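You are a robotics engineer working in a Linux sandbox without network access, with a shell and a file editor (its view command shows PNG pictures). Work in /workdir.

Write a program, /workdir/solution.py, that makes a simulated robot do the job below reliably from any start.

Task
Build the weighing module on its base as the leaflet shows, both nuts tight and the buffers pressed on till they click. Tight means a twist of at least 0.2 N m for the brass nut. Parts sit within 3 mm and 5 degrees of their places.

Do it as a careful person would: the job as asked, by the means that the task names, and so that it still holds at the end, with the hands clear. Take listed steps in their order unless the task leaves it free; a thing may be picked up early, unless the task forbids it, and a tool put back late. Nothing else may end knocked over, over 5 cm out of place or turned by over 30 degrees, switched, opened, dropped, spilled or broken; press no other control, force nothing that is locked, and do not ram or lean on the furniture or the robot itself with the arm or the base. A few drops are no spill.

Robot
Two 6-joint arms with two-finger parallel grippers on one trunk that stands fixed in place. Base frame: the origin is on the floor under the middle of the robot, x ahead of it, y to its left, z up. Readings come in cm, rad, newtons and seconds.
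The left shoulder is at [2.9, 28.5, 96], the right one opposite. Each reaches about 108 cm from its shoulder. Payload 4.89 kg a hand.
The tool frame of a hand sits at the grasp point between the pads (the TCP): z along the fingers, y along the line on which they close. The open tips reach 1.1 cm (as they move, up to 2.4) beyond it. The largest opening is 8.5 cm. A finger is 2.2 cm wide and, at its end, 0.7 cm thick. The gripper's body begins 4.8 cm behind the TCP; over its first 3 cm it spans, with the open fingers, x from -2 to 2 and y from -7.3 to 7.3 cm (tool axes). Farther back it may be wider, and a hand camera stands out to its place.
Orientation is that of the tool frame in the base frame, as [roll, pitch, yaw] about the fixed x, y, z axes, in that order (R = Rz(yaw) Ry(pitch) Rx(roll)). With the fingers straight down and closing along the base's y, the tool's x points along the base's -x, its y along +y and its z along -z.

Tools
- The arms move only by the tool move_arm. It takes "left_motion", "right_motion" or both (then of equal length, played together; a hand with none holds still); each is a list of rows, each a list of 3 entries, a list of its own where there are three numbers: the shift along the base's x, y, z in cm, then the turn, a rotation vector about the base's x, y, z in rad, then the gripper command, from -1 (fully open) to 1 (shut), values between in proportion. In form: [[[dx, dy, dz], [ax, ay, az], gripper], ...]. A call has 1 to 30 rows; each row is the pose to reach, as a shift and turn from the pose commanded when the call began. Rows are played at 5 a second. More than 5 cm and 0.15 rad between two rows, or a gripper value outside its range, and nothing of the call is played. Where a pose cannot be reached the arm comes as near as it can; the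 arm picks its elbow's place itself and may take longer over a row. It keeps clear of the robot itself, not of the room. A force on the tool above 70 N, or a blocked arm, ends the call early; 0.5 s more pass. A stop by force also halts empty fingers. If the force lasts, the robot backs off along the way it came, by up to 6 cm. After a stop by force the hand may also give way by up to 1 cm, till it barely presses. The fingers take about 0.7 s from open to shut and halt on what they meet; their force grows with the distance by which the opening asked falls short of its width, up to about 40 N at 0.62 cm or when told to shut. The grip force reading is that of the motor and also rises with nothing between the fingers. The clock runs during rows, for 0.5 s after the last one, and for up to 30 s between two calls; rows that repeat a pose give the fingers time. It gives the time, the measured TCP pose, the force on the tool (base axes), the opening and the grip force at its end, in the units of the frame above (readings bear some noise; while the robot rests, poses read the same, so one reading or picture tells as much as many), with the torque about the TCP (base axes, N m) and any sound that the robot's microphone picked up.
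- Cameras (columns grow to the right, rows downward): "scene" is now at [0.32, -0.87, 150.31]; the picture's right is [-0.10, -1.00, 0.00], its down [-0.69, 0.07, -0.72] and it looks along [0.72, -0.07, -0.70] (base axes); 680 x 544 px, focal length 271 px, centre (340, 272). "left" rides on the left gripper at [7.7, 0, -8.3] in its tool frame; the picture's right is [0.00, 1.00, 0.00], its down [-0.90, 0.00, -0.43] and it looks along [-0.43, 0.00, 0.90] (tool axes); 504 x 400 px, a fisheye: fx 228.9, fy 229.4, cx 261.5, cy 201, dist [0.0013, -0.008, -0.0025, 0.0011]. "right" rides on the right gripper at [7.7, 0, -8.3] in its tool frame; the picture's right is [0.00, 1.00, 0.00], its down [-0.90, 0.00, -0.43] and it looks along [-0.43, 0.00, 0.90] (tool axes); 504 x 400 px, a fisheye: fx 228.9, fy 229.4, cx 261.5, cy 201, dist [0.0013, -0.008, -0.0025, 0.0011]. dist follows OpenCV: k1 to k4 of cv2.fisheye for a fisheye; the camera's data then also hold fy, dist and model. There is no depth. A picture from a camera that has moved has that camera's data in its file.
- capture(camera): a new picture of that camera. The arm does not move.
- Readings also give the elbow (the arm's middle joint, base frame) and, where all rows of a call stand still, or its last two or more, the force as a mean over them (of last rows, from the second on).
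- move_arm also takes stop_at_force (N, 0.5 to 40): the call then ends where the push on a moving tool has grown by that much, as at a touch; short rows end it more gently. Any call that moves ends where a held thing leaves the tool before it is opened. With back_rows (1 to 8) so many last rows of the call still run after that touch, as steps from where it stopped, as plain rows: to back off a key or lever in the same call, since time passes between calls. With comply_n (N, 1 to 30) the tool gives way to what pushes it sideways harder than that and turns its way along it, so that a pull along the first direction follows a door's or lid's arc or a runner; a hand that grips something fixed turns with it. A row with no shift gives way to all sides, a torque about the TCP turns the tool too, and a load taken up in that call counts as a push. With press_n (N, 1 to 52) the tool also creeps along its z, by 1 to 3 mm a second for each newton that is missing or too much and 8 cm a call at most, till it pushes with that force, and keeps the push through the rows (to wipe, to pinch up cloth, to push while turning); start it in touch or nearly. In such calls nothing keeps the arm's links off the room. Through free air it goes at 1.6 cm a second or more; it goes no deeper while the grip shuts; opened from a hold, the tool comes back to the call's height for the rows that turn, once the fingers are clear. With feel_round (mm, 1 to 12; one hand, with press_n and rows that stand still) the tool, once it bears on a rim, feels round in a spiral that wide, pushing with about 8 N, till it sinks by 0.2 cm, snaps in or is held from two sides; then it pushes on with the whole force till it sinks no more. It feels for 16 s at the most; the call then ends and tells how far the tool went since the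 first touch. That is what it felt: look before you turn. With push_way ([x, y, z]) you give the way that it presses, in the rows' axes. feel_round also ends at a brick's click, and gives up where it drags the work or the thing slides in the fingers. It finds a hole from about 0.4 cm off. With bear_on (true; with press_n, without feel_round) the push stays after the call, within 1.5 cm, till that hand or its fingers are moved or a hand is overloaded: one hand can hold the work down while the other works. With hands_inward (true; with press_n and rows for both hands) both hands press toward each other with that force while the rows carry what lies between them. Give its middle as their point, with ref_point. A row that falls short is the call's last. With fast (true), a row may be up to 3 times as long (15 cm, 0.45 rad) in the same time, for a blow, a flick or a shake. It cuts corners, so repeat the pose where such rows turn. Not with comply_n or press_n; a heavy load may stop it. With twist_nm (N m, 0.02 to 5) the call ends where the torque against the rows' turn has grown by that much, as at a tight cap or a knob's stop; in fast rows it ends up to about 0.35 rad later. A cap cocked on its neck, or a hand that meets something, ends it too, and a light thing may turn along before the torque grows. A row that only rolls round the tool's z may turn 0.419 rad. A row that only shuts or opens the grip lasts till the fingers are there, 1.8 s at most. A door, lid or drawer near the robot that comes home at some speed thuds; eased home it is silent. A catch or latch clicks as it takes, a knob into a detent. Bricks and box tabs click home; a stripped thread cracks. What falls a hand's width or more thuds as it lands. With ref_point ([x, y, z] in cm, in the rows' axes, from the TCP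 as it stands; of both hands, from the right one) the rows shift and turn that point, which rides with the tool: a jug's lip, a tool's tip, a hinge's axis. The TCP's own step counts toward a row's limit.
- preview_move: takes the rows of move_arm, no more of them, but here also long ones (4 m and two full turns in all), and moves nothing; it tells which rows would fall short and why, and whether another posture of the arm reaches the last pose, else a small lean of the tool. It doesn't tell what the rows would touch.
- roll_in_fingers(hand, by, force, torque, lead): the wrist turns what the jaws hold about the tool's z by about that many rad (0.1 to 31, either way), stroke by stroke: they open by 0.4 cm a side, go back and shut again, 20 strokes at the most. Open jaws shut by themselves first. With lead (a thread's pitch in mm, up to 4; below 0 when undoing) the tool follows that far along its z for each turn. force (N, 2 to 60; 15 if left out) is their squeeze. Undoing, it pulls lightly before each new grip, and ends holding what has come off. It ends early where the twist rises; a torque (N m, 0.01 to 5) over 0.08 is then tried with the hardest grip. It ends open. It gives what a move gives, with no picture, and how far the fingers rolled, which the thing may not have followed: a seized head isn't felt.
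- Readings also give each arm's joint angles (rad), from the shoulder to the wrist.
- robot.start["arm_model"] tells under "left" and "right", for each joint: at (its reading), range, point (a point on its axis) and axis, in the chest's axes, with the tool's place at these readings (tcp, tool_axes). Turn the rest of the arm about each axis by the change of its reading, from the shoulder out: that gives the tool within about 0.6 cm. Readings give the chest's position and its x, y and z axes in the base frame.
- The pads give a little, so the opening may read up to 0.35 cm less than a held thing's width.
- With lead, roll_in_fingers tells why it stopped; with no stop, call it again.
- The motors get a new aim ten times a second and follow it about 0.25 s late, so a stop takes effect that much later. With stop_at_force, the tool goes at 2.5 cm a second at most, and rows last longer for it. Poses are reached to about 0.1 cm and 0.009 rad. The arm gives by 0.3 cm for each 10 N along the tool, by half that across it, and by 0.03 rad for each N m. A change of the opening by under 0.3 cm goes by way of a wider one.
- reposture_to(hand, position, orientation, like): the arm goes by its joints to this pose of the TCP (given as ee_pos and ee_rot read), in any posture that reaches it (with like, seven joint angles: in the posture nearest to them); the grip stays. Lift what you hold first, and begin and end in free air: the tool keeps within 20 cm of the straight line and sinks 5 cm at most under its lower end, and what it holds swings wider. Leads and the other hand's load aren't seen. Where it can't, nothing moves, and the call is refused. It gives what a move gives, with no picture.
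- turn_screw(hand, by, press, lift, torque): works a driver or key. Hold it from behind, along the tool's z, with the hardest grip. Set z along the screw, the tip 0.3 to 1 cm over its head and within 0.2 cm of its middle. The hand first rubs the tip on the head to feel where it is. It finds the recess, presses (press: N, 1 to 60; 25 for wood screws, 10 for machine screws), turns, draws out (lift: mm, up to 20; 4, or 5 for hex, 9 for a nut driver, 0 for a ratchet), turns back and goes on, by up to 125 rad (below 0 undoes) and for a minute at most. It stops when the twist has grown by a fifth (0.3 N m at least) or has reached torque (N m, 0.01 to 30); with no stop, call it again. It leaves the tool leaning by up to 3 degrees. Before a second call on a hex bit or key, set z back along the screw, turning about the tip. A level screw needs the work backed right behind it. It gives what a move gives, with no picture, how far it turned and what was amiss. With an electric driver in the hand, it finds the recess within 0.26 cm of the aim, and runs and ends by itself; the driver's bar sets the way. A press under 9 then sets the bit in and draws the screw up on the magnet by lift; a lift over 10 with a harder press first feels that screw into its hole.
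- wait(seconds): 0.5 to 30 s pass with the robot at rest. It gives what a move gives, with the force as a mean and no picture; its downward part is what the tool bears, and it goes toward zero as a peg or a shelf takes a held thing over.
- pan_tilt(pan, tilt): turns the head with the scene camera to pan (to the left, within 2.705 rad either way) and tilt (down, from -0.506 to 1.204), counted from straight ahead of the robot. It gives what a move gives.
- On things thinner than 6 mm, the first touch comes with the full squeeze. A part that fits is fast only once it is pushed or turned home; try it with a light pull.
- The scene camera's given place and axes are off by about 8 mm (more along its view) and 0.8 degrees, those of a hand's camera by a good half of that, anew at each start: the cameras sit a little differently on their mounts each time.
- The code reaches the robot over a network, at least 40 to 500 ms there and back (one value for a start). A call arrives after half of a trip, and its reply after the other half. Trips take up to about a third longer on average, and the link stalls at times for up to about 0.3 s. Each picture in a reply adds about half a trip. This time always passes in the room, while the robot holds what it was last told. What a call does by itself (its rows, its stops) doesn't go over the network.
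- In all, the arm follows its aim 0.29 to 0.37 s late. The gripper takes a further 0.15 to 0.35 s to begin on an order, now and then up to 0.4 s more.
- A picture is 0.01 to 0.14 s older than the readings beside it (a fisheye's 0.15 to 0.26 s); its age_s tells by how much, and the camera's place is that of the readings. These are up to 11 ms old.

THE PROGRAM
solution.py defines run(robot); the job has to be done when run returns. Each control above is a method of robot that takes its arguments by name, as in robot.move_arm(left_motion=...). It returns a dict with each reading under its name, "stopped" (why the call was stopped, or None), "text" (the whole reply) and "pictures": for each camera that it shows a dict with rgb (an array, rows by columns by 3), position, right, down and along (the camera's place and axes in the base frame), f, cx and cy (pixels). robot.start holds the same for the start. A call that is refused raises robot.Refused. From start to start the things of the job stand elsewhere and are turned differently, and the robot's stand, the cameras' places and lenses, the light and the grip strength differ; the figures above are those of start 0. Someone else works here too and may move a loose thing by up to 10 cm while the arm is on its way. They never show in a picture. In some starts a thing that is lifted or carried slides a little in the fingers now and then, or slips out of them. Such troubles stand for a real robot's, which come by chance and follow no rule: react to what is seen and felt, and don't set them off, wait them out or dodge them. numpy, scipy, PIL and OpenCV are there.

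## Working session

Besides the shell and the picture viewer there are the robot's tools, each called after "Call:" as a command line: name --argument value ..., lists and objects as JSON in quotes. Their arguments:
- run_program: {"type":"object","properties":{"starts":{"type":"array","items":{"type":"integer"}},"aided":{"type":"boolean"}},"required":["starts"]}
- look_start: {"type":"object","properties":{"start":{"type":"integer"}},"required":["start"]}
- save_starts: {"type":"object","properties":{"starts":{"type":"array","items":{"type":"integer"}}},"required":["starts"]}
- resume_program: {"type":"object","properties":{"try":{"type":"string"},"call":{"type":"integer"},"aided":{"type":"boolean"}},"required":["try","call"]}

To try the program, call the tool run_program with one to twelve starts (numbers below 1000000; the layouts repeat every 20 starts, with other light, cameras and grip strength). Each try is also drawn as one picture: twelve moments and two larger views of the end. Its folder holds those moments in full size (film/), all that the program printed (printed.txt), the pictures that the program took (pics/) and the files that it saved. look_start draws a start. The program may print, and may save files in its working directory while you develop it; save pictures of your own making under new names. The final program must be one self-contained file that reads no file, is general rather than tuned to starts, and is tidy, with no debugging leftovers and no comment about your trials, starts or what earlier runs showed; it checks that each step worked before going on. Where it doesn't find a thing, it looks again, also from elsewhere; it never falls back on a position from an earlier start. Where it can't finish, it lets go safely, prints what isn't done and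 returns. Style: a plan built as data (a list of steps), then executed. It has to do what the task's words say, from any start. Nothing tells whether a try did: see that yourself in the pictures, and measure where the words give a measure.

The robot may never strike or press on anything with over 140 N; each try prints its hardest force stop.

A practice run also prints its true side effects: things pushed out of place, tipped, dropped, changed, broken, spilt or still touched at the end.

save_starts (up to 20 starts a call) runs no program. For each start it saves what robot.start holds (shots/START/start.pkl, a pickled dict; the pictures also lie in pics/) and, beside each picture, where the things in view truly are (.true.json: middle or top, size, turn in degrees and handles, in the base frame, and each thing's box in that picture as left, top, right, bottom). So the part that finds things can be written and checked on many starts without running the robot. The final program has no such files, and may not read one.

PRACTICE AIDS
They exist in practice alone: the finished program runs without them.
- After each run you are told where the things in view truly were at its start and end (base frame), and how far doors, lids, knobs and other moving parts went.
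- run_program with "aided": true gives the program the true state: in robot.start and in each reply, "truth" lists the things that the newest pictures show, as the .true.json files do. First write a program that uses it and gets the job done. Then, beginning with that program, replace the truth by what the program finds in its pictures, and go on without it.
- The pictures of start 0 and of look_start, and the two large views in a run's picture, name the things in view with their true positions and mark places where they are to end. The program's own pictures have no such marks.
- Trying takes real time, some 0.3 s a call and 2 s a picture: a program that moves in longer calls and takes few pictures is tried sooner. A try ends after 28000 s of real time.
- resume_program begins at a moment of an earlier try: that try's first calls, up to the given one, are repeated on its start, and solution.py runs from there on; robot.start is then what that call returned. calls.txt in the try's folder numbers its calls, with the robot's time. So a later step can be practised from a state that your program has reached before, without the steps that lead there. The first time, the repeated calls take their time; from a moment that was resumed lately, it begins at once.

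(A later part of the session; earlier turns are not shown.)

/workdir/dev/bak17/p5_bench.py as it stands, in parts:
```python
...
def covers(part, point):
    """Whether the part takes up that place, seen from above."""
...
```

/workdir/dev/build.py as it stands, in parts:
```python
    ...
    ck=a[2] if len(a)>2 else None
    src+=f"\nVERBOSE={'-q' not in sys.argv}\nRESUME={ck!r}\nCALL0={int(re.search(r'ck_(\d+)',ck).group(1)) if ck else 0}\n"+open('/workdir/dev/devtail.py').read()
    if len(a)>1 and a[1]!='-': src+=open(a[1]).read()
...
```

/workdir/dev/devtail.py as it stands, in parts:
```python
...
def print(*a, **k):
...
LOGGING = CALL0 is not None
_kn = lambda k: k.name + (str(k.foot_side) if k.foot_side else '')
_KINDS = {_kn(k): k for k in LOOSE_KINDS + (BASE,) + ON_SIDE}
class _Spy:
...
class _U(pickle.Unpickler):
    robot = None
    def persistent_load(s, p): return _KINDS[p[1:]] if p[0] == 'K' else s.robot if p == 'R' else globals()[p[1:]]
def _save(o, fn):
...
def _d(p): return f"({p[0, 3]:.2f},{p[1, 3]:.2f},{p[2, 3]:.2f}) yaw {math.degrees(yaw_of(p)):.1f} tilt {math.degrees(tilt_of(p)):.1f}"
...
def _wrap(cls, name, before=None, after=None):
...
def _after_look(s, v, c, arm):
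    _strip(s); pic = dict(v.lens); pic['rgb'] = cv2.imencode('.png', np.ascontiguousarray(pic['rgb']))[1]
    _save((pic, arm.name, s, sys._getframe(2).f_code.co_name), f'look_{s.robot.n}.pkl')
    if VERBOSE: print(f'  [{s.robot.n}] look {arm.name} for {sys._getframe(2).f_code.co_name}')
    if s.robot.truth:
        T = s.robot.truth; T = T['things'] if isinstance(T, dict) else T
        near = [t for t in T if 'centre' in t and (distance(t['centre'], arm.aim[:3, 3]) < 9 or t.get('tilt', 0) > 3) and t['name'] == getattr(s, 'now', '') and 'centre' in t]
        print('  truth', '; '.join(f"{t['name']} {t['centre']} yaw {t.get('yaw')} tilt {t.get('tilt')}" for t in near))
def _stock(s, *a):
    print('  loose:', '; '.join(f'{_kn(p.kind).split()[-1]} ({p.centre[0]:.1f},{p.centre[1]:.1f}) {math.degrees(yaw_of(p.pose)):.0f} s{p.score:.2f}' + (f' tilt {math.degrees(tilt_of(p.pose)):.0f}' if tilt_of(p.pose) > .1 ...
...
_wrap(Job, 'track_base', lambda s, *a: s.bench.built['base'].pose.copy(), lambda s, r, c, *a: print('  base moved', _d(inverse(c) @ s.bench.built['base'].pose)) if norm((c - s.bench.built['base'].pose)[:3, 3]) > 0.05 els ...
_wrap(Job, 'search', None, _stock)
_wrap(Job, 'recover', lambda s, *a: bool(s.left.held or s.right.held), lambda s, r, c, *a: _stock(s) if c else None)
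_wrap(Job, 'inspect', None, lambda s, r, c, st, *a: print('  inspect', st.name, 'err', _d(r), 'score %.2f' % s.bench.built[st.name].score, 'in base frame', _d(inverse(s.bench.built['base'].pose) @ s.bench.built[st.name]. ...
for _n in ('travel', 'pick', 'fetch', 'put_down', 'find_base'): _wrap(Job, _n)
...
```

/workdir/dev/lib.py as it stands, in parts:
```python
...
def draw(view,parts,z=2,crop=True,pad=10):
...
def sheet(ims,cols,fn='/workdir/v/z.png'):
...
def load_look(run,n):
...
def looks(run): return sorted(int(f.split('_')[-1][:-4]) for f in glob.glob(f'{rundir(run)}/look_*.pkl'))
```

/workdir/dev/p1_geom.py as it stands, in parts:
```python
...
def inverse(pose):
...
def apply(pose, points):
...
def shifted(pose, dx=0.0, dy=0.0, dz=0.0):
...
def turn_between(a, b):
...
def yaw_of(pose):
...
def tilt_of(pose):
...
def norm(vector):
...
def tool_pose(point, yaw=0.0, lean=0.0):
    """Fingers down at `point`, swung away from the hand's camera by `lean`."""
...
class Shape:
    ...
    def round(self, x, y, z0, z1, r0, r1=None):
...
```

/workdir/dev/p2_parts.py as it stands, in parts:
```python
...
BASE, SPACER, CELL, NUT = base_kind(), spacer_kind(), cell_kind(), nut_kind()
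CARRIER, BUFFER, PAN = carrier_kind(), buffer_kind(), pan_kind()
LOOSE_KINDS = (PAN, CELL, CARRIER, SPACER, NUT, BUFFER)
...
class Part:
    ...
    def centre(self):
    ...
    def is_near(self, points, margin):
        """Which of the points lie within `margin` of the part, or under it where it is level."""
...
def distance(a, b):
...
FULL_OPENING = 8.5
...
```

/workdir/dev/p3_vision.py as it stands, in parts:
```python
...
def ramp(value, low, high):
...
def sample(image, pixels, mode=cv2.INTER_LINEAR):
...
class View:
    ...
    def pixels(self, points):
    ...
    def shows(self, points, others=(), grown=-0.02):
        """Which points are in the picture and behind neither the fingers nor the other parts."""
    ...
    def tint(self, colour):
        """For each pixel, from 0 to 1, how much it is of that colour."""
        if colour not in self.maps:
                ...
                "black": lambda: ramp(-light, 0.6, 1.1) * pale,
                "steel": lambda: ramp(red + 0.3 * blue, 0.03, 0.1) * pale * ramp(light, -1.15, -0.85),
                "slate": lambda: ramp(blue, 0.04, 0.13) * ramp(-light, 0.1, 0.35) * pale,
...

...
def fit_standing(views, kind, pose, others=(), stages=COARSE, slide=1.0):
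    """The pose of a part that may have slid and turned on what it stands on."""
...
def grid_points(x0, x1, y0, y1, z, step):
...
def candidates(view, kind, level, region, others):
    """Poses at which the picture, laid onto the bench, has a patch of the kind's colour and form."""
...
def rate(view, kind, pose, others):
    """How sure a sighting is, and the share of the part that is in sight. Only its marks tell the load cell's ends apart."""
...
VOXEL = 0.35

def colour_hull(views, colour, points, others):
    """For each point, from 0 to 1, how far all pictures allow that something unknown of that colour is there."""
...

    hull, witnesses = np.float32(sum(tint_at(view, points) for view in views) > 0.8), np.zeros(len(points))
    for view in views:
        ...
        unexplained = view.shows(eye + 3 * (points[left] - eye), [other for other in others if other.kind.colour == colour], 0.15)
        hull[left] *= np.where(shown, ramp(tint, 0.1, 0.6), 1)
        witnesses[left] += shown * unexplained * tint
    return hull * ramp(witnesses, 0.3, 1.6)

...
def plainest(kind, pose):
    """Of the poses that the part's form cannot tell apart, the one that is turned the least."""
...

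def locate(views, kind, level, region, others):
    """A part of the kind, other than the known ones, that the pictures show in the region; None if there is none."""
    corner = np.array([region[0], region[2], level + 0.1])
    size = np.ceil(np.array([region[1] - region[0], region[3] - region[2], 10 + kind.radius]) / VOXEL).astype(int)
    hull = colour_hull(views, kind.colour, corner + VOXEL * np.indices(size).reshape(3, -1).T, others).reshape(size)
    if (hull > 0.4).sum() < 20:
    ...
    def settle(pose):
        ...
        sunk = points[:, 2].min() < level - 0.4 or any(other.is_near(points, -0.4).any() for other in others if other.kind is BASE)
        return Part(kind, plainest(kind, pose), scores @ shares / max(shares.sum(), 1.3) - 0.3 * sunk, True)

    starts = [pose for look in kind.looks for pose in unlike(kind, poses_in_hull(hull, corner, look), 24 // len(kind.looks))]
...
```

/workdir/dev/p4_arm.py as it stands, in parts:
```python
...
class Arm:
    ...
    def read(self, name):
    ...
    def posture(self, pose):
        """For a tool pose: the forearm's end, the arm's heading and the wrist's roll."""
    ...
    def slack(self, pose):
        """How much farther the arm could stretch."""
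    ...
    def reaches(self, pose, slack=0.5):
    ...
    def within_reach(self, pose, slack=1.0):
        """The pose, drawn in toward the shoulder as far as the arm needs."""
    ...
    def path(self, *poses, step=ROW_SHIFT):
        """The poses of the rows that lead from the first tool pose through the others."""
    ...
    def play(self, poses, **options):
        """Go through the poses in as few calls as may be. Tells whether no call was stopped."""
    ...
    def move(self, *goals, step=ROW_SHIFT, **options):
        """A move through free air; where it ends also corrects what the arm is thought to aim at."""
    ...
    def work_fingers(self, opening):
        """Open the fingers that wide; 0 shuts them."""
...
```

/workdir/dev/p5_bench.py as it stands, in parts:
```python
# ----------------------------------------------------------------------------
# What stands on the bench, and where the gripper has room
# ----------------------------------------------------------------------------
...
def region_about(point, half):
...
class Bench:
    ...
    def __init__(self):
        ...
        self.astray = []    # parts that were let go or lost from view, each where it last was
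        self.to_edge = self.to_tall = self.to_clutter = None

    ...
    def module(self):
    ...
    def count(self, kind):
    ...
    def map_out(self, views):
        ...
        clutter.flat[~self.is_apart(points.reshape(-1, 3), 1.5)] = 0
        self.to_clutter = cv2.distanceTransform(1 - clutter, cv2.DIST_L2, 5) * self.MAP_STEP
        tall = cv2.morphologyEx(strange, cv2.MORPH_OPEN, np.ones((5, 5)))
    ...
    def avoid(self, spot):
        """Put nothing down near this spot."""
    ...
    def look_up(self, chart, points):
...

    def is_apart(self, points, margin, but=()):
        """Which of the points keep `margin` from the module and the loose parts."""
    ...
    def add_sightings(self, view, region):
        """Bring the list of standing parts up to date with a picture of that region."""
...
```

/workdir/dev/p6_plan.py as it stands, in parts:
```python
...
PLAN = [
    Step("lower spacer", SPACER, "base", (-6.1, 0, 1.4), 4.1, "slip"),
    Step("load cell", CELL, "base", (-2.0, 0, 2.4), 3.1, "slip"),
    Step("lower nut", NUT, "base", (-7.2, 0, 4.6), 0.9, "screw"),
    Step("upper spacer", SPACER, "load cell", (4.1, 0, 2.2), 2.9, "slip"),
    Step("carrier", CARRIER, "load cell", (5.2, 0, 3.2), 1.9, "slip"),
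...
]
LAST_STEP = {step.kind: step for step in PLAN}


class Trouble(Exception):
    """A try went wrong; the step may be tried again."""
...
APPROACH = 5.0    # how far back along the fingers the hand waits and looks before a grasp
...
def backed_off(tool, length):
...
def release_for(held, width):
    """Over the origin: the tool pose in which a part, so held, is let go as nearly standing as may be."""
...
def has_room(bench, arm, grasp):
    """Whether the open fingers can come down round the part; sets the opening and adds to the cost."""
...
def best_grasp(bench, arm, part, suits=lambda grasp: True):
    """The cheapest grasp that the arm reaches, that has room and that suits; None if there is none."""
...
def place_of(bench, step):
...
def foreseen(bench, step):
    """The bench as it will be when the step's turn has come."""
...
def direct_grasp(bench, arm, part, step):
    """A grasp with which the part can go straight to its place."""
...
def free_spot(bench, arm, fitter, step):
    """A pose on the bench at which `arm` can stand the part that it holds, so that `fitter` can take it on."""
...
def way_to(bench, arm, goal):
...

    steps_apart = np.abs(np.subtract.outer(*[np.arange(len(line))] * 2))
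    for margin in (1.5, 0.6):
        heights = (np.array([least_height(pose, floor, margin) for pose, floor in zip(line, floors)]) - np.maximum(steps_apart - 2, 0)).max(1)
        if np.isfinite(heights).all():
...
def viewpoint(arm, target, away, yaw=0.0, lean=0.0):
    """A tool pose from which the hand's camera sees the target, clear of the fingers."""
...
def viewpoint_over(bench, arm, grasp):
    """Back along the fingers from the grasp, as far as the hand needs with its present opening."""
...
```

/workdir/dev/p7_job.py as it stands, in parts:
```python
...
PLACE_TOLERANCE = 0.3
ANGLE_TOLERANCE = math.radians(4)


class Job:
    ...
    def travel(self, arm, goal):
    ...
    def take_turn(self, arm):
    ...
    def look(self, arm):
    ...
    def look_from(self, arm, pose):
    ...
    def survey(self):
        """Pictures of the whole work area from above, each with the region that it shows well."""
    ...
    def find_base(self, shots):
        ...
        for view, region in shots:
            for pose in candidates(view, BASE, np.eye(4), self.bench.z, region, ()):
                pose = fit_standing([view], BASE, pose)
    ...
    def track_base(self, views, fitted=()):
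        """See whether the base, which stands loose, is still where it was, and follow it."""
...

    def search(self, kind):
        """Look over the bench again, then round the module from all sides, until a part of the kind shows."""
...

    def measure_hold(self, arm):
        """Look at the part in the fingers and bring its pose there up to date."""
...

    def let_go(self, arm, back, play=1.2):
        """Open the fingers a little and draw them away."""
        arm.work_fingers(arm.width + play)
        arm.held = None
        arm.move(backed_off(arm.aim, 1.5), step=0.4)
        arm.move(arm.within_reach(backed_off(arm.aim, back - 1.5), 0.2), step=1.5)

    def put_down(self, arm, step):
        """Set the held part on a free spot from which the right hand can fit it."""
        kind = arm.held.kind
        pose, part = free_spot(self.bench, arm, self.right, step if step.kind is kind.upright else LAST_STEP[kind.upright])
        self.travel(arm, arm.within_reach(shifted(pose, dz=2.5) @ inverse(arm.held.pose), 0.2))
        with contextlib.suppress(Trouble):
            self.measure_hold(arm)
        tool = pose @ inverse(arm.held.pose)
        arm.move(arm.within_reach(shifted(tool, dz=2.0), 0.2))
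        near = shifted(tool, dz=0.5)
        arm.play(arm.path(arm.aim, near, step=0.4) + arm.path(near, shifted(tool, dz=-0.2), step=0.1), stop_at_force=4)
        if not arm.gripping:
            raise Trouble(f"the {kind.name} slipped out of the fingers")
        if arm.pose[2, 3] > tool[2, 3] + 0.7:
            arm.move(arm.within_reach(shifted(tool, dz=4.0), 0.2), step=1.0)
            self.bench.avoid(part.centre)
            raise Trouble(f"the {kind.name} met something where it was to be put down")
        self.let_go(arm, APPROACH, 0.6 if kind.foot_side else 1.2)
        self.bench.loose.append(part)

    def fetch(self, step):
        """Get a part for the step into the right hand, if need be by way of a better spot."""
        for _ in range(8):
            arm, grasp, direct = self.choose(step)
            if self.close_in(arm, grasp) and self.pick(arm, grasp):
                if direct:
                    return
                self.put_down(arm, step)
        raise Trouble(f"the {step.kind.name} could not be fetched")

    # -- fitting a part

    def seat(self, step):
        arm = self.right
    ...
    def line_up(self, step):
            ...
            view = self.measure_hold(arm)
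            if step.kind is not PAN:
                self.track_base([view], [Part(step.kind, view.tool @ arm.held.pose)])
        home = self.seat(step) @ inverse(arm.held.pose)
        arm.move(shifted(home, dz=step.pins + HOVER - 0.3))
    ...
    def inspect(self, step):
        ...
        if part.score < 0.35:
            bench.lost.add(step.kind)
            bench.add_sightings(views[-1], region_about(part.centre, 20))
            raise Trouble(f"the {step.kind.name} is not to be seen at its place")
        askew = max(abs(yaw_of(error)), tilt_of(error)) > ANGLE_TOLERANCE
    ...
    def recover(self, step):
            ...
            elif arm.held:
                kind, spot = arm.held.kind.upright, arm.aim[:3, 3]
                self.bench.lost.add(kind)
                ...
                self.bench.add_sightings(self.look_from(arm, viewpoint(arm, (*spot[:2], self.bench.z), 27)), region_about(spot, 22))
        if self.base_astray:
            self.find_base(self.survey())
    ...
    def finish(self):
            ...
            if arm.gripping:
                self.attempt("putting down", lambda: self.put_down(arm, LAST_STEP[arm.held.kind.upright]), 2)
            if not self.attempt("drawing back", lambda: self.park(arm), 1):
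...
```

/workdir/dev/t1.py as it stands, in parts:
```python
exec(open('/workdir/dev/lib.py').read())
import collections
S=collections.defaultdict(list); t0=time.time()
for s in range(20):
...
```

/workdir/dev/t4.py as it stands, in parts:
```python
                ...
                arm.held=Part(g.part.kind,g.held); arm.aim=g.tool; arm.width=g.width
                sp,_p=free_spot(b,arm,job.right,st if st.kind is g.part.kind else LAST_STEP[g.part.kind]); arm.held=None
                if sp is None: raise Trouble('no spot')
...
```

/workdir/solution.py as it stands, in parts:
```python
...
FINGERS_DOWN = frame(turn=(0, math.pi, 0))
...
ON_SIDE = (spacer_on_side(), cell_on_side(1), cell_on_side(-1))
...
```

```bash
cd /workdir/dev && python - <<'E'
s=open('p6_plan.py').read()
s=s.replace('''    steps_apart = np.abs(np.subtract.outer(*[np.arange(len(line))] * 2))
''','''    slopes = np.array([[0.65 * max(distance(a[:2, 3], b[:2, 3]) - 3.2, 0) for a in line] for b in line])
''')
s=s.replace('- np.maximum(steps_apart - 2, 0)).max(1)','- slopes).max(1)')
open('p6_plan.py','w').write(s)

s=open('p3_vision.py').read()
s=s.replace('''        return Part(kind, plainest(kind, pose), scores @ shares / max(shares.sum(), 1.3) - 0.3 * sunk, True)
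''','''        afloat = points[:, 2].min() > level + 0.3 and not any(other.is_near(points, 0.3).any() for other in others)
        return Part(kind, plainest(kind, pose), scores @ shares / max(shares.sum(), 1.3) - 0.3 * sunk - 0.15 * afloat, True)
''')
open('p3_vision.py','w').write(s)

s=open('p7_job.py').read()
s=s.replace('candidates(view, BASE, np.eye(4), self.bench.z, region, ())','candidates(view, BASE, self.bench.z, region, ())')
a=s.index('    def search(self, kind):'); b=s.index('    def measure_hold')
s=s[:a]+'''    def study(self, kind, spot):
        """Look at a spot from all sides for a part that may lie anyhow. Tells whether it is found."""
        bench = self.bench
        for _ in range(2):
            target = (*spot[:2], bench.z + 1.5)
            arm = max((self.right, self.left), key=lambda arm: min(arm.slack(tool_pose(target)), 3))
            heading = arm.posture(tool_pose(target))[1]
            self.take_turn(arm)
            views = [self.look_from(arm, viewpoint(arm, target, 25, heading + yaw, lean)) for yaw, lean in STUDY_ANGLES]
            self.track_base(views)
            part = locate(views, kind, bench.z, region_about(spot, 18), bench.module + bench.loose)
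            if part is None or part.score < 0.3 or not bench.bears(part):
                return False
            if part.score > 0.6 and distance(part.centre, spot) < 8:
                break
            spot = part.centre
        if part.score > 0.45:
            bench.loose.append(part)
        return part.score > 0.45

    def search(self, kind):
        """Look over the whole bench again; then closely wherever something like the part shows, and round the module."""
        bench, shots = self.bench, self.survey()
        known = [part for part in bench.loose if part.kind is kind]
        for view, region in shots:
            bench.add_sightings(view, region)
        hints = [part for part in bench.loose if part.kind is kind and not any(other.covers(part.centre) for other in known)]
        bench.loose = [part for part in bench.loose if part not in hints]
        views, base = [view for view, _ in shots], bench.built["base"]
        hints += filter(None, (locate(views, kind, bench.z, region, bench.module + bench.loose) for _, region in shots))
        spots = [hint.centre for hint in sorted(hints, key=lambda hint: -hint.score) if hint.score > 0.25 and bench.bears(hint)]
        spots += [apply(base.pose, (x, y, 0)) for x, y in ((0, 0), (0, 14), (22, 0), (-22, 0))]
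        for k, spot in enumerate(spots):
            if all(distance(spot, tried) > 6 for tried in spots[:k]) and self.study(kind, spot):
                return

    def find_strays(self):
        bench = self.bench
        while bench.astray:
            part = bench.astray[0]
            if not self.study(part.kind, part.centre) and bench.count(part.kind) < NEEDED[part.kind]:
                self.search(part.kind)
            bench.astray.remove(part)

    def choose(self, step):
        """The arm and the grasp for the step's next move, and whether that takes the part straight to its place.

        A part that has fallen, or that the growing module would shut in, is moved first.
        """
        bench, arms = self.bench, (self.right, self.left)

        def moves(parts):
            return [(arm, grasp, False) for part in parts for arm in arms if (grasp := best_grasp(bench, arm, part))]

        def is_in_the_way(part):
            last = LAST_STEP[part.kind]
            return part.fallen or (part.score > 0.65 and last.name not in bench.built
                                   and not any(best_grasp(foreseen(bench, last), arm, part) for arm in arms))

        parts = [part for part in bench.loose if part.kind is step.kind]
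        options = (moves(filter(is_in_the_way, bench.loose))
                   or [(self.right, grasp, True) for part in parts if (grasp := direct_grasp(bench, self.right, part, step))]
                   or moves(parts))
        if not options:
            for part in parts:
                part.fallen = True
            options = moves(parts)
        if not options:
            bench.loose = [part for part in bench.loose if part not in parts]
            raise Trouble(f"no {step.kind.name} is to be had")
        return min(options, key=lambda option: option[1].cost - 2 * option[1].part.score)

    def sight(self, arm, part):
        """Look again at a loose part and at what is round it. Tells whether it is still about where it was."""
        bench, view, before = self.bench, self.look(arm), part.centre
        bench.loose.remove(part)
        others = bench.module + bench.loose
        pose = fit_standing([view], part.kind, part.pose, others)
        score, share = rate(view, part.kind, pose, others)
        if part.fallen and score > 0.4 and share > 0.25:
            part.pose = pose
            bench.loose.append(part)
            return distance(before, part.centre) < 1.5
        bench.add_sightings(view, region_about(before, 16))
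        rivals = [other for other in bench.loose if other.kind is part.kind and part.covers(other.centre)]
        if part.fallen or score < max([0.55] + [rival.score - 0.03 for rival in rivals]) or share < 0.25:
            bench.loose = [other for other in bench.loose if other not in rivals or (other.score > 0.65 and not part.fallen)]
            if bench.count(part.kind) < NEEDED[part.kind]:
                bench.astray.append(part)
            return False
        part.pose = pose
        bench.loose = [other for other in bench.loose if not part.covers(other.centre)] + [part]
        return distance(before, part.centre) < 1.5

    def close_in(self, arm, grasp):
        """Bring the open hand over the part and look. Tells whether the grasp still holds good."""
        self.take_turn(arm)
        self.travel(arm, viewpoint_over(self.bench, arm, grasp))
        arm.work_fingers(grasp.opening)
        return self.sight(arm, grasp.part) and arm.reaches(grasp.tool, 0.2) and has_room(self.bench, arm, grasp)

    def pick(self, arm, grasp):
        """Come down round the part, see that it is there, take it and lift it. Tells whether that worked."""
        part, above = grasp.part, backed_off(grasp.tool, APPROACH)
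        arm.work_fingers(grasp.opening)
        arm.move(above)
        if arm.move(backed_off(grasp.tool, 3.2), grasp.tool, step=0.4, stop_at_force=8) and self.sight(arm, part):
            off = inverse(arm.pose) @ grasp.tool
            if norm(off[:2, 3]) < 0.5 and norm(turn_between(np.eye(4), off)) < 0.12:
                if norm(off[:2, 3]) > 0.15:
                    arm.move(grasp.tool, step=0.1, stop_at_force=8)
                    off = inverse(arm.pose) @ grasp.tool
                arm.work_fingers(0)
                if -0.45 < arm.opening - grasp.width < 0.15 and arm.opening > 0.03:
                    self.bench.loose.remove(part)
                    arm.held, arm.width = Part(part.kind, shifted(grasp.held, off[0, 3], 0, off[2, 3])), grasp.width
                    self.lift(arm)
                    return True
                arm.work_fingers(max(grasp.opening, arm.opening + 1))
        arm.move(above, step=1.5)
        if part in self.bench.loose:
            self.bench.loose.remove(part)
            self.bench.astray.append(part)
        return False

    def lift(self, arm):
        """Raise the part that has just been gripped clear of all that is round it."""
        kind = arm.held.kind
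        points = apply(arm.aim @ arm.held.pose, kind.surface)
        rise = next((dz for dz in range(2, 7) if self.bench.is_apart(points + (0, 0, dz), 1.5).all()), 7)
        if not arm.move(arm.within_reach(shifted(arm.aim, dz=rise), 0.2), step=0.5, stop_at_force=12):
            if arm.gripping:
                self.bench.astray.append(self.let_go(arm, APPROACH))
            raise Trouble(f"the {kind.name} did not come up with the hand")

'''+s[b:]
a=s.index('    def let_go'); b=s.index('    # -- fitting a part')
s=s[:a]+'''    def let_go(self, arm, back, play=1.2):
        """Open the fingers a little and draw them away. Gives the part as it was let go."""
        part = Part(arm.held.kind, arm.pose @ arm.held.pose)
        arm.work_fingers(arm.width + play)
        arm.held = None
        arm.move(backed_off(arm.aim, 1.5), step=0.4)
        arm.move(arm.within_reach(backed_off(arm.aim, back - 1.5), 0.2), step=1.5)
        return part

    def put_down(self, arm, step):
        """Stand the held part on a free spot from which the right hand can fit it."""
        bench, kind, measured = self.bench, arm.held.kind, False
        place = free_spot(bench, arm, self.right, step if step.kind is kind else LAST_STEP[kind])
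        self.travel(arm, arm.within_reach(shifted(place @ release_for(arm.held, arm.width), dz=2.5), 0.2))
        with contextlib.suppress(Trouble):
            self.measure_hold(arm)
            measured = True
        tool = place @ release_for(arm.held, arm.width)
        arm.move(arm.within_reach(shifted(tool, dz=2.0), 0.2))
        near = shifted(tool, dz=0.5)
        arm.play(arm.path(arm.aim, near, step=0.4) + arm.path(near, shifted(tool, dz=-0.2), step=0.1), stop_at_force=4)
        if not arm.gripping:
            raise Trouble(f"the {kind.name} slipped out of the fingers")
        if measured and arm.pose[2, 3] > tool[2, 3] + 0.7:
            arm.move(arm.within_reach(shifted(tool, dz=4.0), 0.2), step=1.0)
            bench.avoid(place[:3, 3])
            raise Trouble(f"the {kind.name} met something where it was to be put down")
        tilted = tilt_of(tool @ arm.held.pose) > 0.06
        part = self.let_go(arm, APPROACH, 0.7 if tilted else 1.2)
        if tilted or not measured or part.pose[2, 3] > bench.z + 0.3:
            bench.astray.append(part)
        else:
            bench.loose.append(Part(kind, place))
            self.sight(arm, bench.loose[-1])

    def fetch(self, step):
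        """Get a part for the step into the right hand, if need be by way of a better spot."""
        for _ in range(10):
            self.find_strays()
            if not any(part.kind is step.kind for part in self.bench.loose):
                self.search(step.kind)
            arm, grasp, direct = self.choose(step)
            if self.close_in(arm, grasp) and self.pick(arm, grasp):
                if direct:
                    return
                self.put_down(arm, step)
        raise Trouble(f"the {step.kind.name} could not be fetched")

'''+s[b:]
s=s.replace('''            if step.kind is not PAN:
                self.track_base([view], [Part(step.kind, view.tool @ arm.held.pose)])
''','''            self.track_base([view], [Part(step.kind, view.tool @ arm.held.pose)])
''')
s=s.replace('''            bench.lost.add(step.kind)
            bench.add_sightings(views[-1], region_about(part.centre, 20))
''','''            bench.astray.append(part)
''')
s=s.replace('''            bench.loose.append(part)
            raise Trouble(f"the {step.kind.name} does not sit right")''','''            bench.loose.append(Part(part.kind, part.pose, part.score, fallen=True))
            raise Trouble(f"the {step.kind.name} does not sit right")''')
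a=s.index('                kind, spot = arm.held.kind.upright'); b=s.index('        if self.base_astray:')
s=s[:a]+'''                self.bench.astray.append(Part(arm.held.kind, arm.aim @ arm.held.pose))
                arm.held = None
                arm.move(arm.within_reach(shifted(arm.aim, dz=6)), step=1.5)
                arm.work_fingers(FULL_OPENING)
'''+s[b:]
s=s.replace('LAST_STEP[arm.held.kind.upright]','LAST_STEP[arm.held.kind]')
s=s.replace('''ANGLE_TOLERANCE = math.radians(4)
''','''ANGLE_TOLERANCE = math.radians(4)
STUDY_ANGLES = ((-1.4, 0.3), (0, 0.3), (1.4, 0.3), (2.7, 0))
''')
open('p7_job.py','w').write(s)

s=open('p6_plan.py').read()
s=s.replace('''LAST_STEP = {step.kind: step for step in PLAN}
''','''LAST_STEP = {step.kind: step for step in PLAN}
NEEDED = collections.Counter(step.kind for step in PLAN)
''')
open('p6_plan.py','w').write(s)
s=open('p1_geom.py').read()
s='import collections\n'+s
open('p1_geom.py','w').write(s)
s=open('p5_bench.py').read()
s=s.replace('''    def is_apart(self''','''    def bears(self, part):
        """Whether the part is on the bench, and is none of the other things that were there at first."""
        edge, tall, clutter = (self.look_up(chart, part.centre)[0] for chart in (self.to_edge, self.to_tall, self.to_strange))
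        return min(edge, tall, clutter) > 0

    def is_apart(self''')
s=s.replace('self.to_edge = self.to_tall = self.to_clutter = None','self.to_edge = self.to_tall = self.to_strange = self.to_clutter = None')
s=s.replace('self.to_clutter = cv2.distanceTransform(1 - clutter','self.to_strange = self.to_clutter = cv2.distanceTransform(1 - clutter')
open('p5_bench.py','w').write(s)

s=open('devtail.py').read()
s=s.replace('''_kn = lambda k: k.name + (str(k.foot_side) if k.foot_side else '')
_KINDS = {_kn(k): k for k in LOOSE_KINDS + (BASE,) + ON_SIDE}''','''_kn = lambda k: k.name
_KINDS = {_kn(k): k for k in LOOSE_KINDS + (BASE,)}''')
s=s.replace("return _KINDS[p[1:]] if p[0] == 'K'","return _KINDS[p[1:].rstrip('-1')] if p[0] == 'K'")
s=s.replace("_wrap(Job, 'search', None, _stock)","""_wrap(Job, 'search', lambda s, k: print('  SEARCH', k.name), _stock)
_wrap(Job, 'study', None, lambda s, r, c, k, spot: print('  study', k.name, np.round(spot[:2], 1), r, *((lambda p: ('centre', p.centre.round(2), _d(p.pose), 'up', p.pose[2, :3].round(2), 's%.2f' % p.score, 'fallen' if p.fallen else 'stands'))(s.bench.loose[-1]) if r else ()), _truth(s, k)))
_wrap(Job, 'put_down', None, lambda s, r, c, arm, st: print('  put down; astray', [_d(p.pose) for p in s.bench.astray]))""")
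s=s.replace('''def _stock(''','''def _truth(s, kind):
    T = s.robot.truth or []; T = T['things'] if isinstance(T, dict) else T
    return 'TRUTH ' + '; '.join(f"{t.get('centre')} yaw {t.get('yaw')} tilt {t.get('tilt')}" for t in T if t['name'] == kind.name)
def _stock(''')
s=s.replace("_wrap(Job, 'recover', lambda s, *a: bool(s.left.held or s.right.held), lambda s, r, c, *a: _stock(s) if c else None)\n","")
s=s.replace("_save((pic, arm.name, s, sys._getframe(2).f_code.co_name)","s.truth = s.robot.truth; _save((pic, arm.name, s, sys._getframe(2).f_code.co_name)")
open('devtail.py','w').write(s)
s=open('t4.py').read()
s=s.replace("sp,_p=free_spot","sp=free_spot")
open('t4.py','w').write(s)
E
grep -n "upright\|foot_side\|\.lost\|part_points\|covers(part\|shelters" p*.py; python build.py dev; time python t4.py
```

```text
p3_vision.py:235:    upright_round = kind.period == 0 and abs(pose[2, 2]) > 0.99
p3_vision.py:236:    spread = (slide, slide, 1e-6 if upright_round else 0.2 * slide)
p5_bench.py:114:            return any(other.covers(part.centre) or part.covers(other.centre) for other in others)
p7_job.py:178:        hints = [part for part in bench.loose if part.kind is kind and not any(other.covers(part.centre) for other in known)]
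2010 lines
0 blo0.0 cel0.1 nut0.0 blo0.3 [l0.0 w1.6>80,8] car0.0 nut0.0 buf0.0 buf0.0 buf0.0 [l0.2 w1.78>83,3] buf0.0 pan0.0 3s
1 blo0.0 cel0.0 nut0.0 blo0.0 [l0.0 w3.0>80,8] car0.0 [r0.1 w2.65>96,-44] nut0.0 buf0.0 buf0.0 buf0.0 buf0.0 pan0.0 8s
2 blo0.0 cel0.0 nut0.0 blo0.0 [l0.0 w3.0>80,8] car0.0 [r0.2 w2.65>86,-27] nut0.0 buf0.0 buf0.0 buf0.0 buf0.0 pan0.0 3s
3 [r0.3 w1.78>96,-30] blo0.0 cel0.0 nut0.0 [l0.0 w3.0>73,3] blo0.0 car0.0 [r0.1 w2.65>90,-32] nut0.0 buf0.0 buf0.0 buf0.0 buf0.0 pan0.0 4s
4 blo0.0 cel0.0 nut0.0 [l0.1 w3.0>83,6] blo0.0 [l0.0 w3.0>80,8] car0.0 nut0.0 buf0.0 buf0.0 buf0.0 buf0.0 pan0.0 3s
5 blo0.0 cel0.0 nut0.0 blo0.3 [l0.0 w3.0>80,8] car0.0 nut0.0 buf0.0 buf0.0 buf0.0 buf0.0 pan0.0 2s
6 blo0.0 cel0.0 nut0.0 blo0.0 [l0.0 w3.0>83,3] car0.0 nut0.0 buf0.0 buf0.0 buf0.0 buf0.1 pan0.0 3s
7 blo0.0 cel0.0 nut0.0 blo0.0 [l0.0 w3.0>80,8] car0.0 [r0.2 w2.65>86,-27] nut0.0 buf0.0 buf0.0 buf0.0 buf0.0 pan0.0 5s
8 blo0.0 cel0.0 nut0.0 blo0.0 car0.2 nut0.0 buf0.0 buf0.0 buf0.2 [r0.3 w1.78>86,-2] buf0.0 pan0.0 3s
9 blo0.0 cel0.0 nut0.0 [l0.0 w3.0>80,8] blo0.0 [l0.0 w3.0>83,6] car0.0 nut0.0 buf0.0 buf0.0 buf0.0 buf0.0 pan0.0 3s
10 [l0.0 w3.0>80,8] blo0.0 cel0.0 nut0.0 [r0.4 w3.0>83,6] blo0.0 [l0.0 w3.0>80,8] car0.0 nut0.0 buf0.0 buf0.0 buf0.0 buf0.0 pan0.0 3s
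11 blo0.2 cel0.0 nut0.0 [r0.4 w3.0>73,-12] blo0.0 car0.0 nut0.0 buf0.0 buf0.0 buf0.0 buf0.0 pan0.0 3s
12 blo0.1 cel0.1 nut0.0 blo0.2 [l0.2 w3.0>83,6] car0.0 nut0.0 buf0.0 buf0.0 buf0.2 [r0.4 w1.78>96,-30] buf0.0 pan0.0 4s
13 blo0.0 cel0.0 nut0.0 blo0.0 [l0.4 w3.0>86,-2] car0.0 nut0.0 buf0.0 buf0.0 buf0.0 [r0.4 w1.78>96,-37] buf0.0 pan0.0 4s
14 blo0.0 cel0.0 nut0.0 blo0.0 car0.3 nut0.0 buf0.0 buf0.0 buf0.0 buf0.0 pan0.0 2s
15 blo0.0 cel0.0 nut0.0 [r0.6 w3.0>83,6] blo0.0 [l0.0 w3.0>80,8] car0.0 nut0.0 buf0.0 buf0.0 buf0.0 buf0.0 pan0.0 3s
16 blo0.0 cel0.0 nut0.0 [r0.4 w3.0>83,6] blo0.0 [l0.0 w3.0>80,8] car0.0 nut0.0 buf0.0 buf0.0 buf0.0 buf0.0 pan0.0 3s
17 blo0.2 cel0.0 nut0.0 blo0.2 [l0.4 w3.0>80,8] car0.0 nut0.0 buf0.0 buf0.0 buf0.0 buf0.0 pan0.0 2s
18 blo0.3 cel0.0 nut0.0 [l0.3 w3.0>83,6] blo0.0 [l0.0 w3.0>80,8] car0.0 nut0.0 buf0.0 buf0.0 buf0.0 buf0.0 pan0.0 3s
19 blo0.0 cel0.0 nut0.0 blo0.0 [l0.0 w3.0>80,8] car0.0 [r0.3 w2.65>93,-27] nut0.0 buf0.0 buf0.0 buf0.0 buf0.0 pan0.0 3s
real	1m7.565s
user	1m7.375s
sys	0m0.083s
```

```bash
cd /workdir/dev && cat > t10.py <<'E'
exec(open('/workdir/dev/lib.py').read())
for run,a,b in (('16_7',70,95),('16_12',70,95),('17_7',55,125),('17_7',520,552)):
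    print(run)
    for n in looks(run):
        if a<=n<=b:
            v,job,arm,why=load_look(run,n); print('  ',n,arm.name,why,v.pose[:3,3].round(1),'yaw %.1f'%yaw_of(v.tool@inverse(FINGERS_DOWN)), arm.held and arm.held.kind.name)
E
python t10.py
```

```text
16_7
   75 right look_from [ 72.8  -1.4 100.3] yaw 0.0 None
   78 left look_from [ 72.3  -0.2 107.1] yaw -0.0 None
   80 left look_from [ 72.3  19.1 106.9] yaw -0.0 None
   83 right look_from [ 72.3 -12.8 107.1] yaw 0.0 None
   85 right look_from [ 72.4 -32.  107. ] yaw 0.0 None
   87 right look_from [ 72.4 -51.1 106.9] yaw -0.0 None
   90 right sight [68.3  2.5 89.9] yaw 0.4 None
   93 left look_from [ 72.4  -0.2 106.8] yaw -0.0 None
   95 left look_from [ 72.4  19.1 106.8] yaw -0.0 None
16_12
   75 right look_from [ 70.1  11.7 100.5] yaw -0.0 None
   78 right sight [66.8 20.2 90.1] yaw -0.6 None
   81 left look_from [ 72.9   0.4 106.5] yaw -0.0 None
   83 left look_from [ 73.1  19.5 106.7] yaw -0.0 None
   86 right look_from [ 73.1 -12.5 107.5] yaw 0.0 None
   88 right look_from [ 73.1 -31.7 107.1] yaw 0.0 None
   90 right look_from [ 73.1 -50.8 107.3] yaw 0.0 None
   93 right sight [66.5 19.7 90.2] yaw -0.6 None
17_7
   55 right sight [ 63.1 -26.7  89.9] yaw -0.6 None
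   58 right sight [ 63.1 -26.3  85. ] yaw -0.6 None
   65 right look_from [ 77.9  -5.5 100.3] yaw -0.0 None
   68 right sight [74.7 -7.8 91.1] yaw -0.6 None
   71 right sight [74.2 -7.8 86.3] yaw -0.5 None
   76 right measure_hold [ 73.1 -12.5  87.4] yaw 1.6 spacer block
   84 right sight [ 73.4 -12.3  89.8] yaw 1.6 None
   87 right sight [ 73.2 -12.2  84.8] yaw 1.6 None
   94 right look_from [ 78.2  -5.1 100.3] yaw 0.0 None
   97 right sight [ 68.8 -20.5  89.6] yaw 1.6 None
   100 right sight [ 69.2 -20.2  85. ] yaw 1.6 None
   105 right measure_hold [77.3 -5.3 92.3] yaw 0.0 spacer block
   107 right measure_hold [77.3 -5.2 91.2] yaw 0.0 spacer block
   115 right measure_hold [72.7  5.  87.3] yaw -0.0 spacer block
   123 right sight [72.5  5.2 89.8] yaw -0.0 None
17_7
   525 right look_from [ 76.5  -8.1 100.3] yaw -0.0 None
   528 left look_from [ 72.4  -0.  107. ] yaw 0.0 None
   530 left look_from [ 72.5  18.9 107. ] yaw 0.0 None
   533 right look_from [ 72.2 -12.9 107. ] yaw 0.0 None
   535 right look_from [ 72.3 -32.  107.2] yaw 0.0 None
   537 right look_from [ 72.2 -51.2 107.1] yaw 0.0 None
   540 left look_from [ 72.5   0.1 106.9] yaw 0.0 None
   542 left look_from [ 72.4  19.1 107. ] yaw 0.0 None
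   545 right look_from [ 72.3 -13.  107. ] yaw -0.0 None
   547 right look_from [ 72.6 -32.  107. ] yaw -0.0 None
   549 right look_from [ 72.1 -50.9 107.1] yaw 0.0 None
```

```bash
cd /workdir/dev && cat > t10.py <<'E'
exec(open('/workdir/dev/lib.py').read())
ims=[]
for run,ns,kind,spot,ref in (('16_7',(75,78,80,83),CELL,(76,2),75),('16_12',(75,81,83,86),CELL,(76,14),75),('17_7',(65,68,71),SPACER,(84,-8),65),('17_7',(525,528,533,535),BUFFER,(83,-6),94)):
    L=[load_look(run,n) for n in ns]; V=[l[0] for l in L]; b=load_look(run,ref)[1].bench
    others=b.module+(b.loose if kind is not BUFFER else [])
    if kind is BUFFER:
        bb=b.built['base']
        for st in PLAN[:6]: b.built[st.name]=Part(st.kind,place_of(b,st))
        others=b.module
    t=time.time(); p=locate(V,kind,b.z,region_about(spot,18),others)
    print(run,kind.name,'%.1fs'%(time.time()-t),p and (p.centre.round(2),_d(p.pose),p.pose[2,:3].round(2),round(p.score,2),p.fallen), b.z)
    if p: ims+=[draw(v,[p],z=3,pad=25) for v in V[:3]]
sheet(ims,3)
E
python t10.py
```

```text
16_7 load cell 8.2s (array([58.97,  7.17, 75.65]), '(61.21,7.18,74.43) yaw 90.0 tilt 61.4', array([ 0.  , -0.88,  0.48]), np.float64(0.06), True) 74.02026727347585
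16_12 load cell 8.4s (array([71.97, 30.9 , 77.38]), '(71.88,28.82,75.92) yaw -176.4 tilt 54.9', array([0.09, 0.81, 0.57]), np.float64(0.09), True) 74.03026727887385
17_7 spacer block 1.3s (array([ 81.33, -11.58,  75.96]), '(81.35,-11.60,75.46) yaw -121.1 tilt 2.3', array([0.01, 0.04, 1.  ]), np.float64(0.88), True) 74.02026727211312
17_7 pan buffer 2.0s (array([81.26, -2.75, 76.51]), '(80.86,-4.24,76.71) yaw 75.0 tilt 97.4', array([-0.99,  0.  , -0.13]), np.float64(0.61), True) 74.02026727211312
```

```bash
cd /workdir/dev && cat > t11.py <<'E'
exec(open('/workdir/dev/lib.py').read())
ims=[]
for run,ns in (('16_7',(75,78,90)),('16_12',(75,81,78))):
    for n in ns:
        v,job,arm,why=load_look(run,n)
        im=draw(v,[],z=1,crop=False).copy()[100:,40:464]
        t=(v.tint('steel')*255).astype(np.uint8)[::-1,::-1][100:,40:464]
        ims.append(np.vstack([im,np.repeat(t[...,None],3,2)]))
sheet(ims,3)
E
python t11.py
```

```text
(no output)
```

View /workdir/v/z.png

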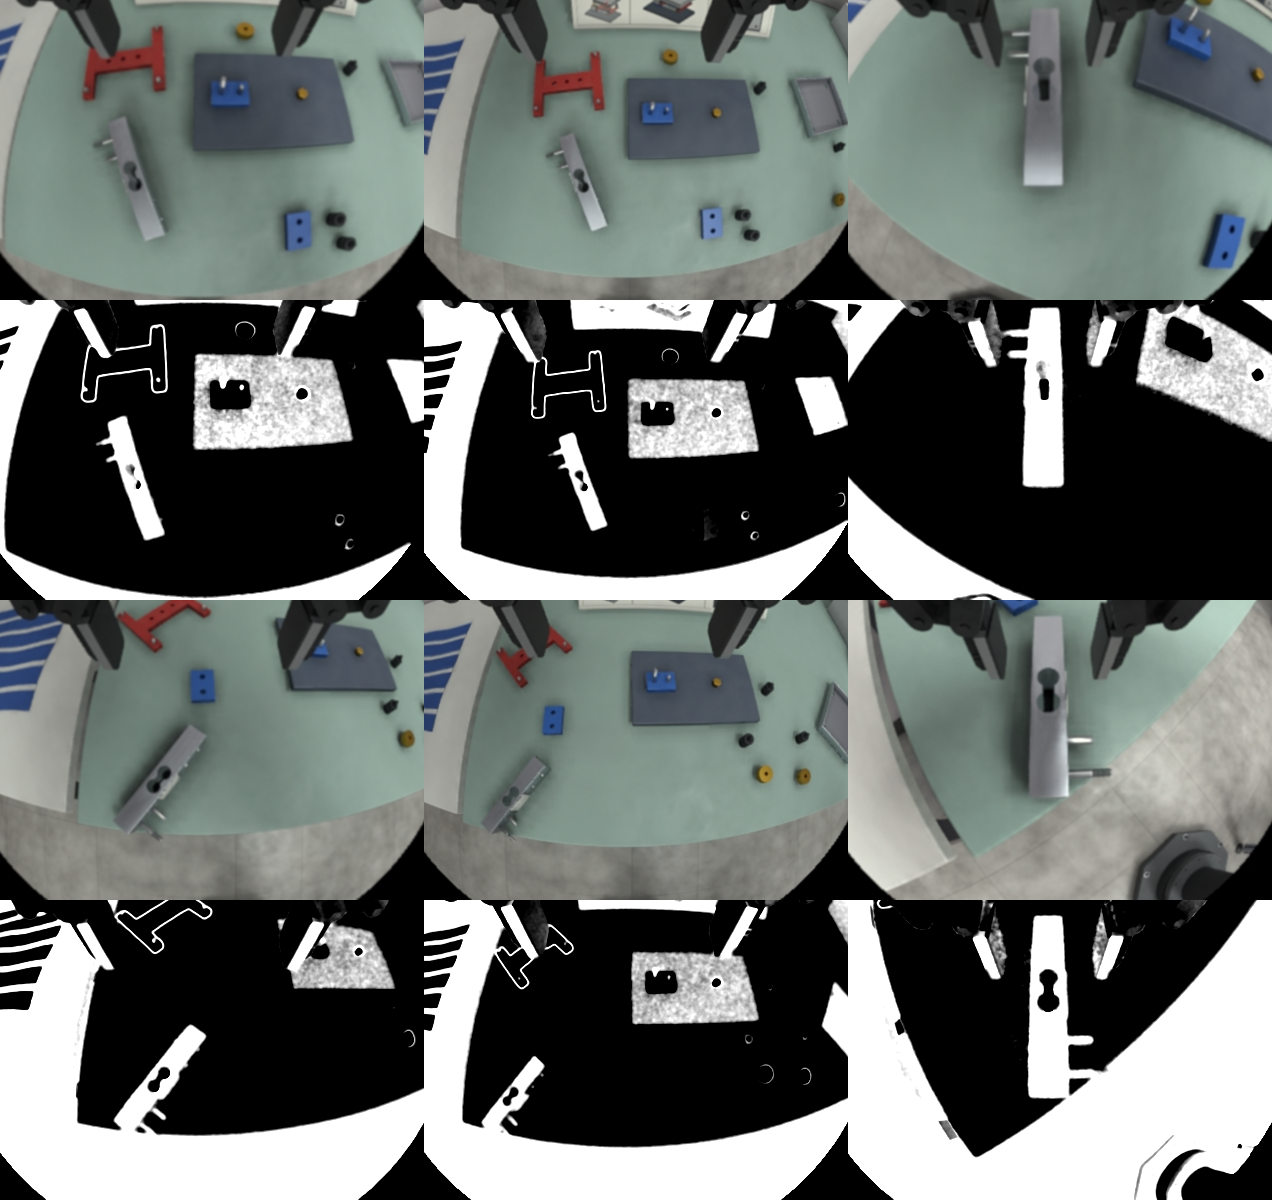

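```bash
cd /workdir/dev && cat > t12.py <<'E'
exec(open('/workdir/dev/lib.py').read())
import random
def stat(v,pts,others=()):
    ok=v.shows(pts,others)
    if ok.sum()<5: return None
    px=v.pixels(pts[ok]); return np.array([np.median(sample(m,px)) for m in (v.redness,v.blueness,v.lightness)])
for s in range(13):
    run=f'17_{s}'
    try: ns=looks(run)
    except Exception: continue
    v,job,arm,why=load_look(run,[n for n in ns if n>38][0]); b=job.bench
    rows={'plate':[],'cell':[],'cellside':[],'pan':[],'buf':[]}
    for n in ns[:16]:
        v,j,arm,why=load_look(run,n); v.camera.correction=getattr(job,arm.name).camera.correction
        rows['plate'].append(stat(v,apply(b.built['base'].pose,grid_points(-3,9,2,5,1.4,1).reshape(-1,3))))
        for p in b.loose:
            if p.kind is CELL:
                rows['cell'].append(stat(v,apply(p.pose,grid_points(-6,-2,0.6,1.1,2.2,.5).reshape(-1,3))))
                for sd in (-1,1):
                    if sd*apply(inverse(p.pose),v.pose[:3,3])[1]>12: rows['cellside'].append(stat(v,apply(p.pose,np.array([(x,1.5*sd,1.1) for x in (-6,-5,-4,-3,3,4,5,6)]))))
            if p.kind is PAN: rows['pan'].append(stat(v,apply(p.pose,grid_points(-3,3,-3,3,.5,1).reshape(-1,3))))
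            if p.kind is BUFFER: rows['buf'].append(stat(v,apply(p.pose,np.array([(0,0,z) for z in (1,1.2,1.4,1.6,1.8)]))))
    out=[]
    for k,r in rows.items():
        r=np.array([x for x in r if x is not None])
        if len(r): out.append(f'{k} r{np.median(r[:,0]):.2f} b{np.median(r[:,1]):.2f} b-r[{(r[:,1]-r[:,0]).min():.2f},{(r[:,1]-r[:,0]).max():.2f}] L[{r[:,2].min():.2f},{r[:,2].max():.2f}]')
    print(s,' | '.join(out))
E
python t12.py
```

```text
1 plate r0.04 b0.16 b-r[0.09,0.15] L[-0.62,-0.31] | cell r0.09 b0.07 b-r[-0.03,-0.00] L[-0.17,0.45] | cellside r-0.01 b0.02 b-r[0.03,0.03] L[-0.29,-0.29] | pan r0.12 b0.10 b-r[-0.03,-0.01] L[-0.17,0.20] | buf r0.06 b0.06 b-r[-0.04,0.04] L[-1.34,-0.68]
4 plate r0.04 b0.18 b-r[0.11,0.17] L[-0.70,-0.41] | cell r0.11 b0.09 b-r[-0.04,-0.01] L[-0.26,0.56] | cellside r-0.00 b0.02 b-r[0.03,0.04] L[-0.53,-0.41] | pan r0.13 b0.11 b-r[-0.04,-0.01] L[-0.17,0.08] | buf r0.08 b0.06 b-r[-0.07,0.09] L[-2.00,-0.56]
5 plate r0.03 b0.16 b-r[0.09,0.15] L[-0.62,-0.34] | cell r0.10 b0.08 b-r[-0.04,-0.01] L[-0.05,0.58] | cellside r-0.02 b0.01 b-r[0.02,0.04] L[-0.98,-0.39] | pan r0.12 b0.09 b-r[-0.03,-0.02] L[-0.23,0.09] | buf r0.05 b0.06 b-r[-0.02,0.05] L[-1.50,-0.97]Traceback (most recent call last):
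  File "/workdir/dev/t12.py", line 11, in <module>
    v,job,arm,why=load_look(run,[n for n in ns if n>38][0]); b=job.bench
                                ~~~~~~~~~~~~~~~~~~~~~~~^^^
IndexError: list index out of range
```

```bash
cd /workdir/dev && python - <<'E'
s=open('p3_vision.py').read()
s=s.replace('''"steel": lambda: ramp(red + 0.3 * blue, 0.03, 0.1) * pale * ramp(light, -1.15, -0.85),''','''"steel": lambda: ramp(red + 0.3 * blue, 0.03, 0.1) * ramp(red - blue, -0.11, -0.05) * pale * ramp(light, -1.15, -0.85),''')
a=s.index('# ----------------------------------------------------------------------------\n# Finding a part that lies anyhow')
loc=s[a:]; s=s[:a]
open('p3_vision.py','w').write(s)
loc=loc.replace('def colour_hull(views, colour, points, others):','def colour_hull(bench, views, colour, points):')
loc=loc.replace('''    hull, witnesses = np.float32''','''    others = bench.module + bench.loose
    hull, witnesses = np.float32''')
loc=loc.replace('''        hull[left] *= np.where(shown, ramp(tint, 0.1, 0.6), 1)
        witnesses[left] += shown * unexplained * tint
''','''        behind = eye + (points[left] - eye) * ((bench.z - eye[2]) / np.minimum(points[left, 2:] - eye[2], -1))
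        hull[left] *= np.where(shown, ramp(tint, 0.1, 0.6), 1)
        witnesses[left] += shown * unexplained * bench.is_plain(behind) * tint
''')
loc=loc.replace('def locate(views, kind, level, region, others):','def locate(bench, views, kind, region):')
loc=loc.replace('''    corner = np.array([region[0]''','''    level, others = bench.z, bench.module + bench.loose
    corner = np.array([region[0]''')
loc=loc.replace('colour_hull(views, kind.colour, corner + VOXEL * np.indices(size).reshape(3, -1).T, others)','colour_hull(bench, views, kind.colour, corner + VOXEL * np.indices(size).reshape(3, -1).T)')
open('p5_locate.py','w').write(loc.rstrip('\n')+'\n\n\n')
s=open('p5_bench.py').read()
a=s.index('    def bears'); b=s.index('    def is_apart')
s=s[:a]+'''    def is_plain(self, points):
        """Which of the places were bare bench at first, or had one of the parts on them."""
        return np.min([self.look_up(chart, points) for chart in (self.to_edge, self.to_tall, self.to_strange)], 0) > 0.7

'''+s[b:]
open('p5_bench.py','w').write(s)
s=open('p7_job.py').read()
s=s.replace('locate(views, kind, bench.z, region_about(spot, 18), bench.module + bench.loose)','locate(bench, views, kind, region_about(spot, 18))')
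s=s.replace('locate(views, kind, bench.z, region, bench.module + bench.loose)','locate(bench, views, kind, region)')
s=s.replace(' or not bench.bears(part)','').replace(' and bench.bears(hint)','')
open('p7_job.py','w').write(s)
s=open('t10.py').read()
s=s.replace("locate(V,kind,b.z,region_about(spot,18),others)","locate(b,V,kind,region_about(spot,18))").replace("    t=time.time();","    b.to_strange=b.to_clutter; b.loose=[p for p in b.loose if p in others and p.kind is not CELL]\n    t=time.time();")
open('t10.py','w').write(s)
E
tail -c 200 p3_vision.py | cat -A | tail -4; python t10.py
```

```text
            kept.append(part)$
    return kept$
$
$Traceback (most recent call last):
  File "/workdir/dev/t10.py", line 10, in <module>
    b.to_strange=b.to_clutter; b.loose=[p for p in b.loose if p in others and p.kind is not CELL]
                 ^^^^^^^^^^^^
AttributeError: 'Bench' object has no attribute 'to_clutter'
```

```bash
cd /workdir/dev && sed -i 's/b.to_strange=b.to_clutter;/b.to_strange=getattr(b,"to_clutter",b.to_edge);/' t10.py && python t10.py
```

```text
16_7 load cell 7.8s (array([90.94, -6.24, 88.67]), '(89.51,-6.15,86.56) yaw -83.8 tilt 34.2', array([-0.1 , -0.55,  0.83]), np.float64(0.44), True) 74.02026727347585
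16_12 load cell 10.8s (array([71.56, 14.98, 75.45]), '(73.09,17.02,75.65) yaw 143.0 tilt 94.6', array([ 0.  , -1.  , -0.08]), np.float64(0.87), True) 74.03026727887385
17_7 spacer block 1.7s (array([ 81.33, -11.58,  75.96]), '(81.35,-11.60,75.46) yaw -121.1 tilt 2.3', array([0.01, 0.04, 1.  ]), np.float64(0.88), True) 74.02026727211312
17_7 pan buffer 2.5s (array([81.26, -2.75, 76.51]), '(80.86,-4.24,76.71) yaw 75.0 tilt 97.4', array([-0.99,  0.  , -0.13]), np.float64(0.61), True) 74.02026727211312
```

View /workdir/v/z.png

```text
read_image /workdir/v/z.png failed: ret.returncode=1, ret.stderr=b'convert: the picture is 4536x4800 pixels; each side may be at most 4096\n'
```

```bash
cd /workdir/dev && cat > t11.py <<'E'
exec(open('/workdir/dev/lib.py').read())
run,ns,kind,spot,ref=('16_7',(75,78,80,83),CELL,(76,2),75)
L=[load_look(run,n) for n in ns]; V=[l[0] for l in L]; b=load_look(run,ref)[1].bench
b.to_strange=b.to_edge; b.loose=[p for p in b.loose if p.kind is not CELL]
region=region_about(spot,18); level=b.z
corner = np.array([region[0], region[2], level + 0.1])
size = np.ceil(np.array([region[1] - region[0], region[3] - region[2], 10 + kind.radius]) / VOXEL).astype(int)
hull = colour_hull(b, V, kind.colour, corner + VOXEL * np.indices(size).reshape(3, -1).T).reshape(size)
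ims=[cv2.resize((hull.max(a)*255).astype(np.uint8),None,fx=3,fy=3) for a in (2,1,0)]
p=locate(b,V,kind,region)
ims+=[draw(v,[p],z=1,crop=False) for v in V[:3]]
sheet(ims,3)
E
python t11.py
```

```text
(no output)
```

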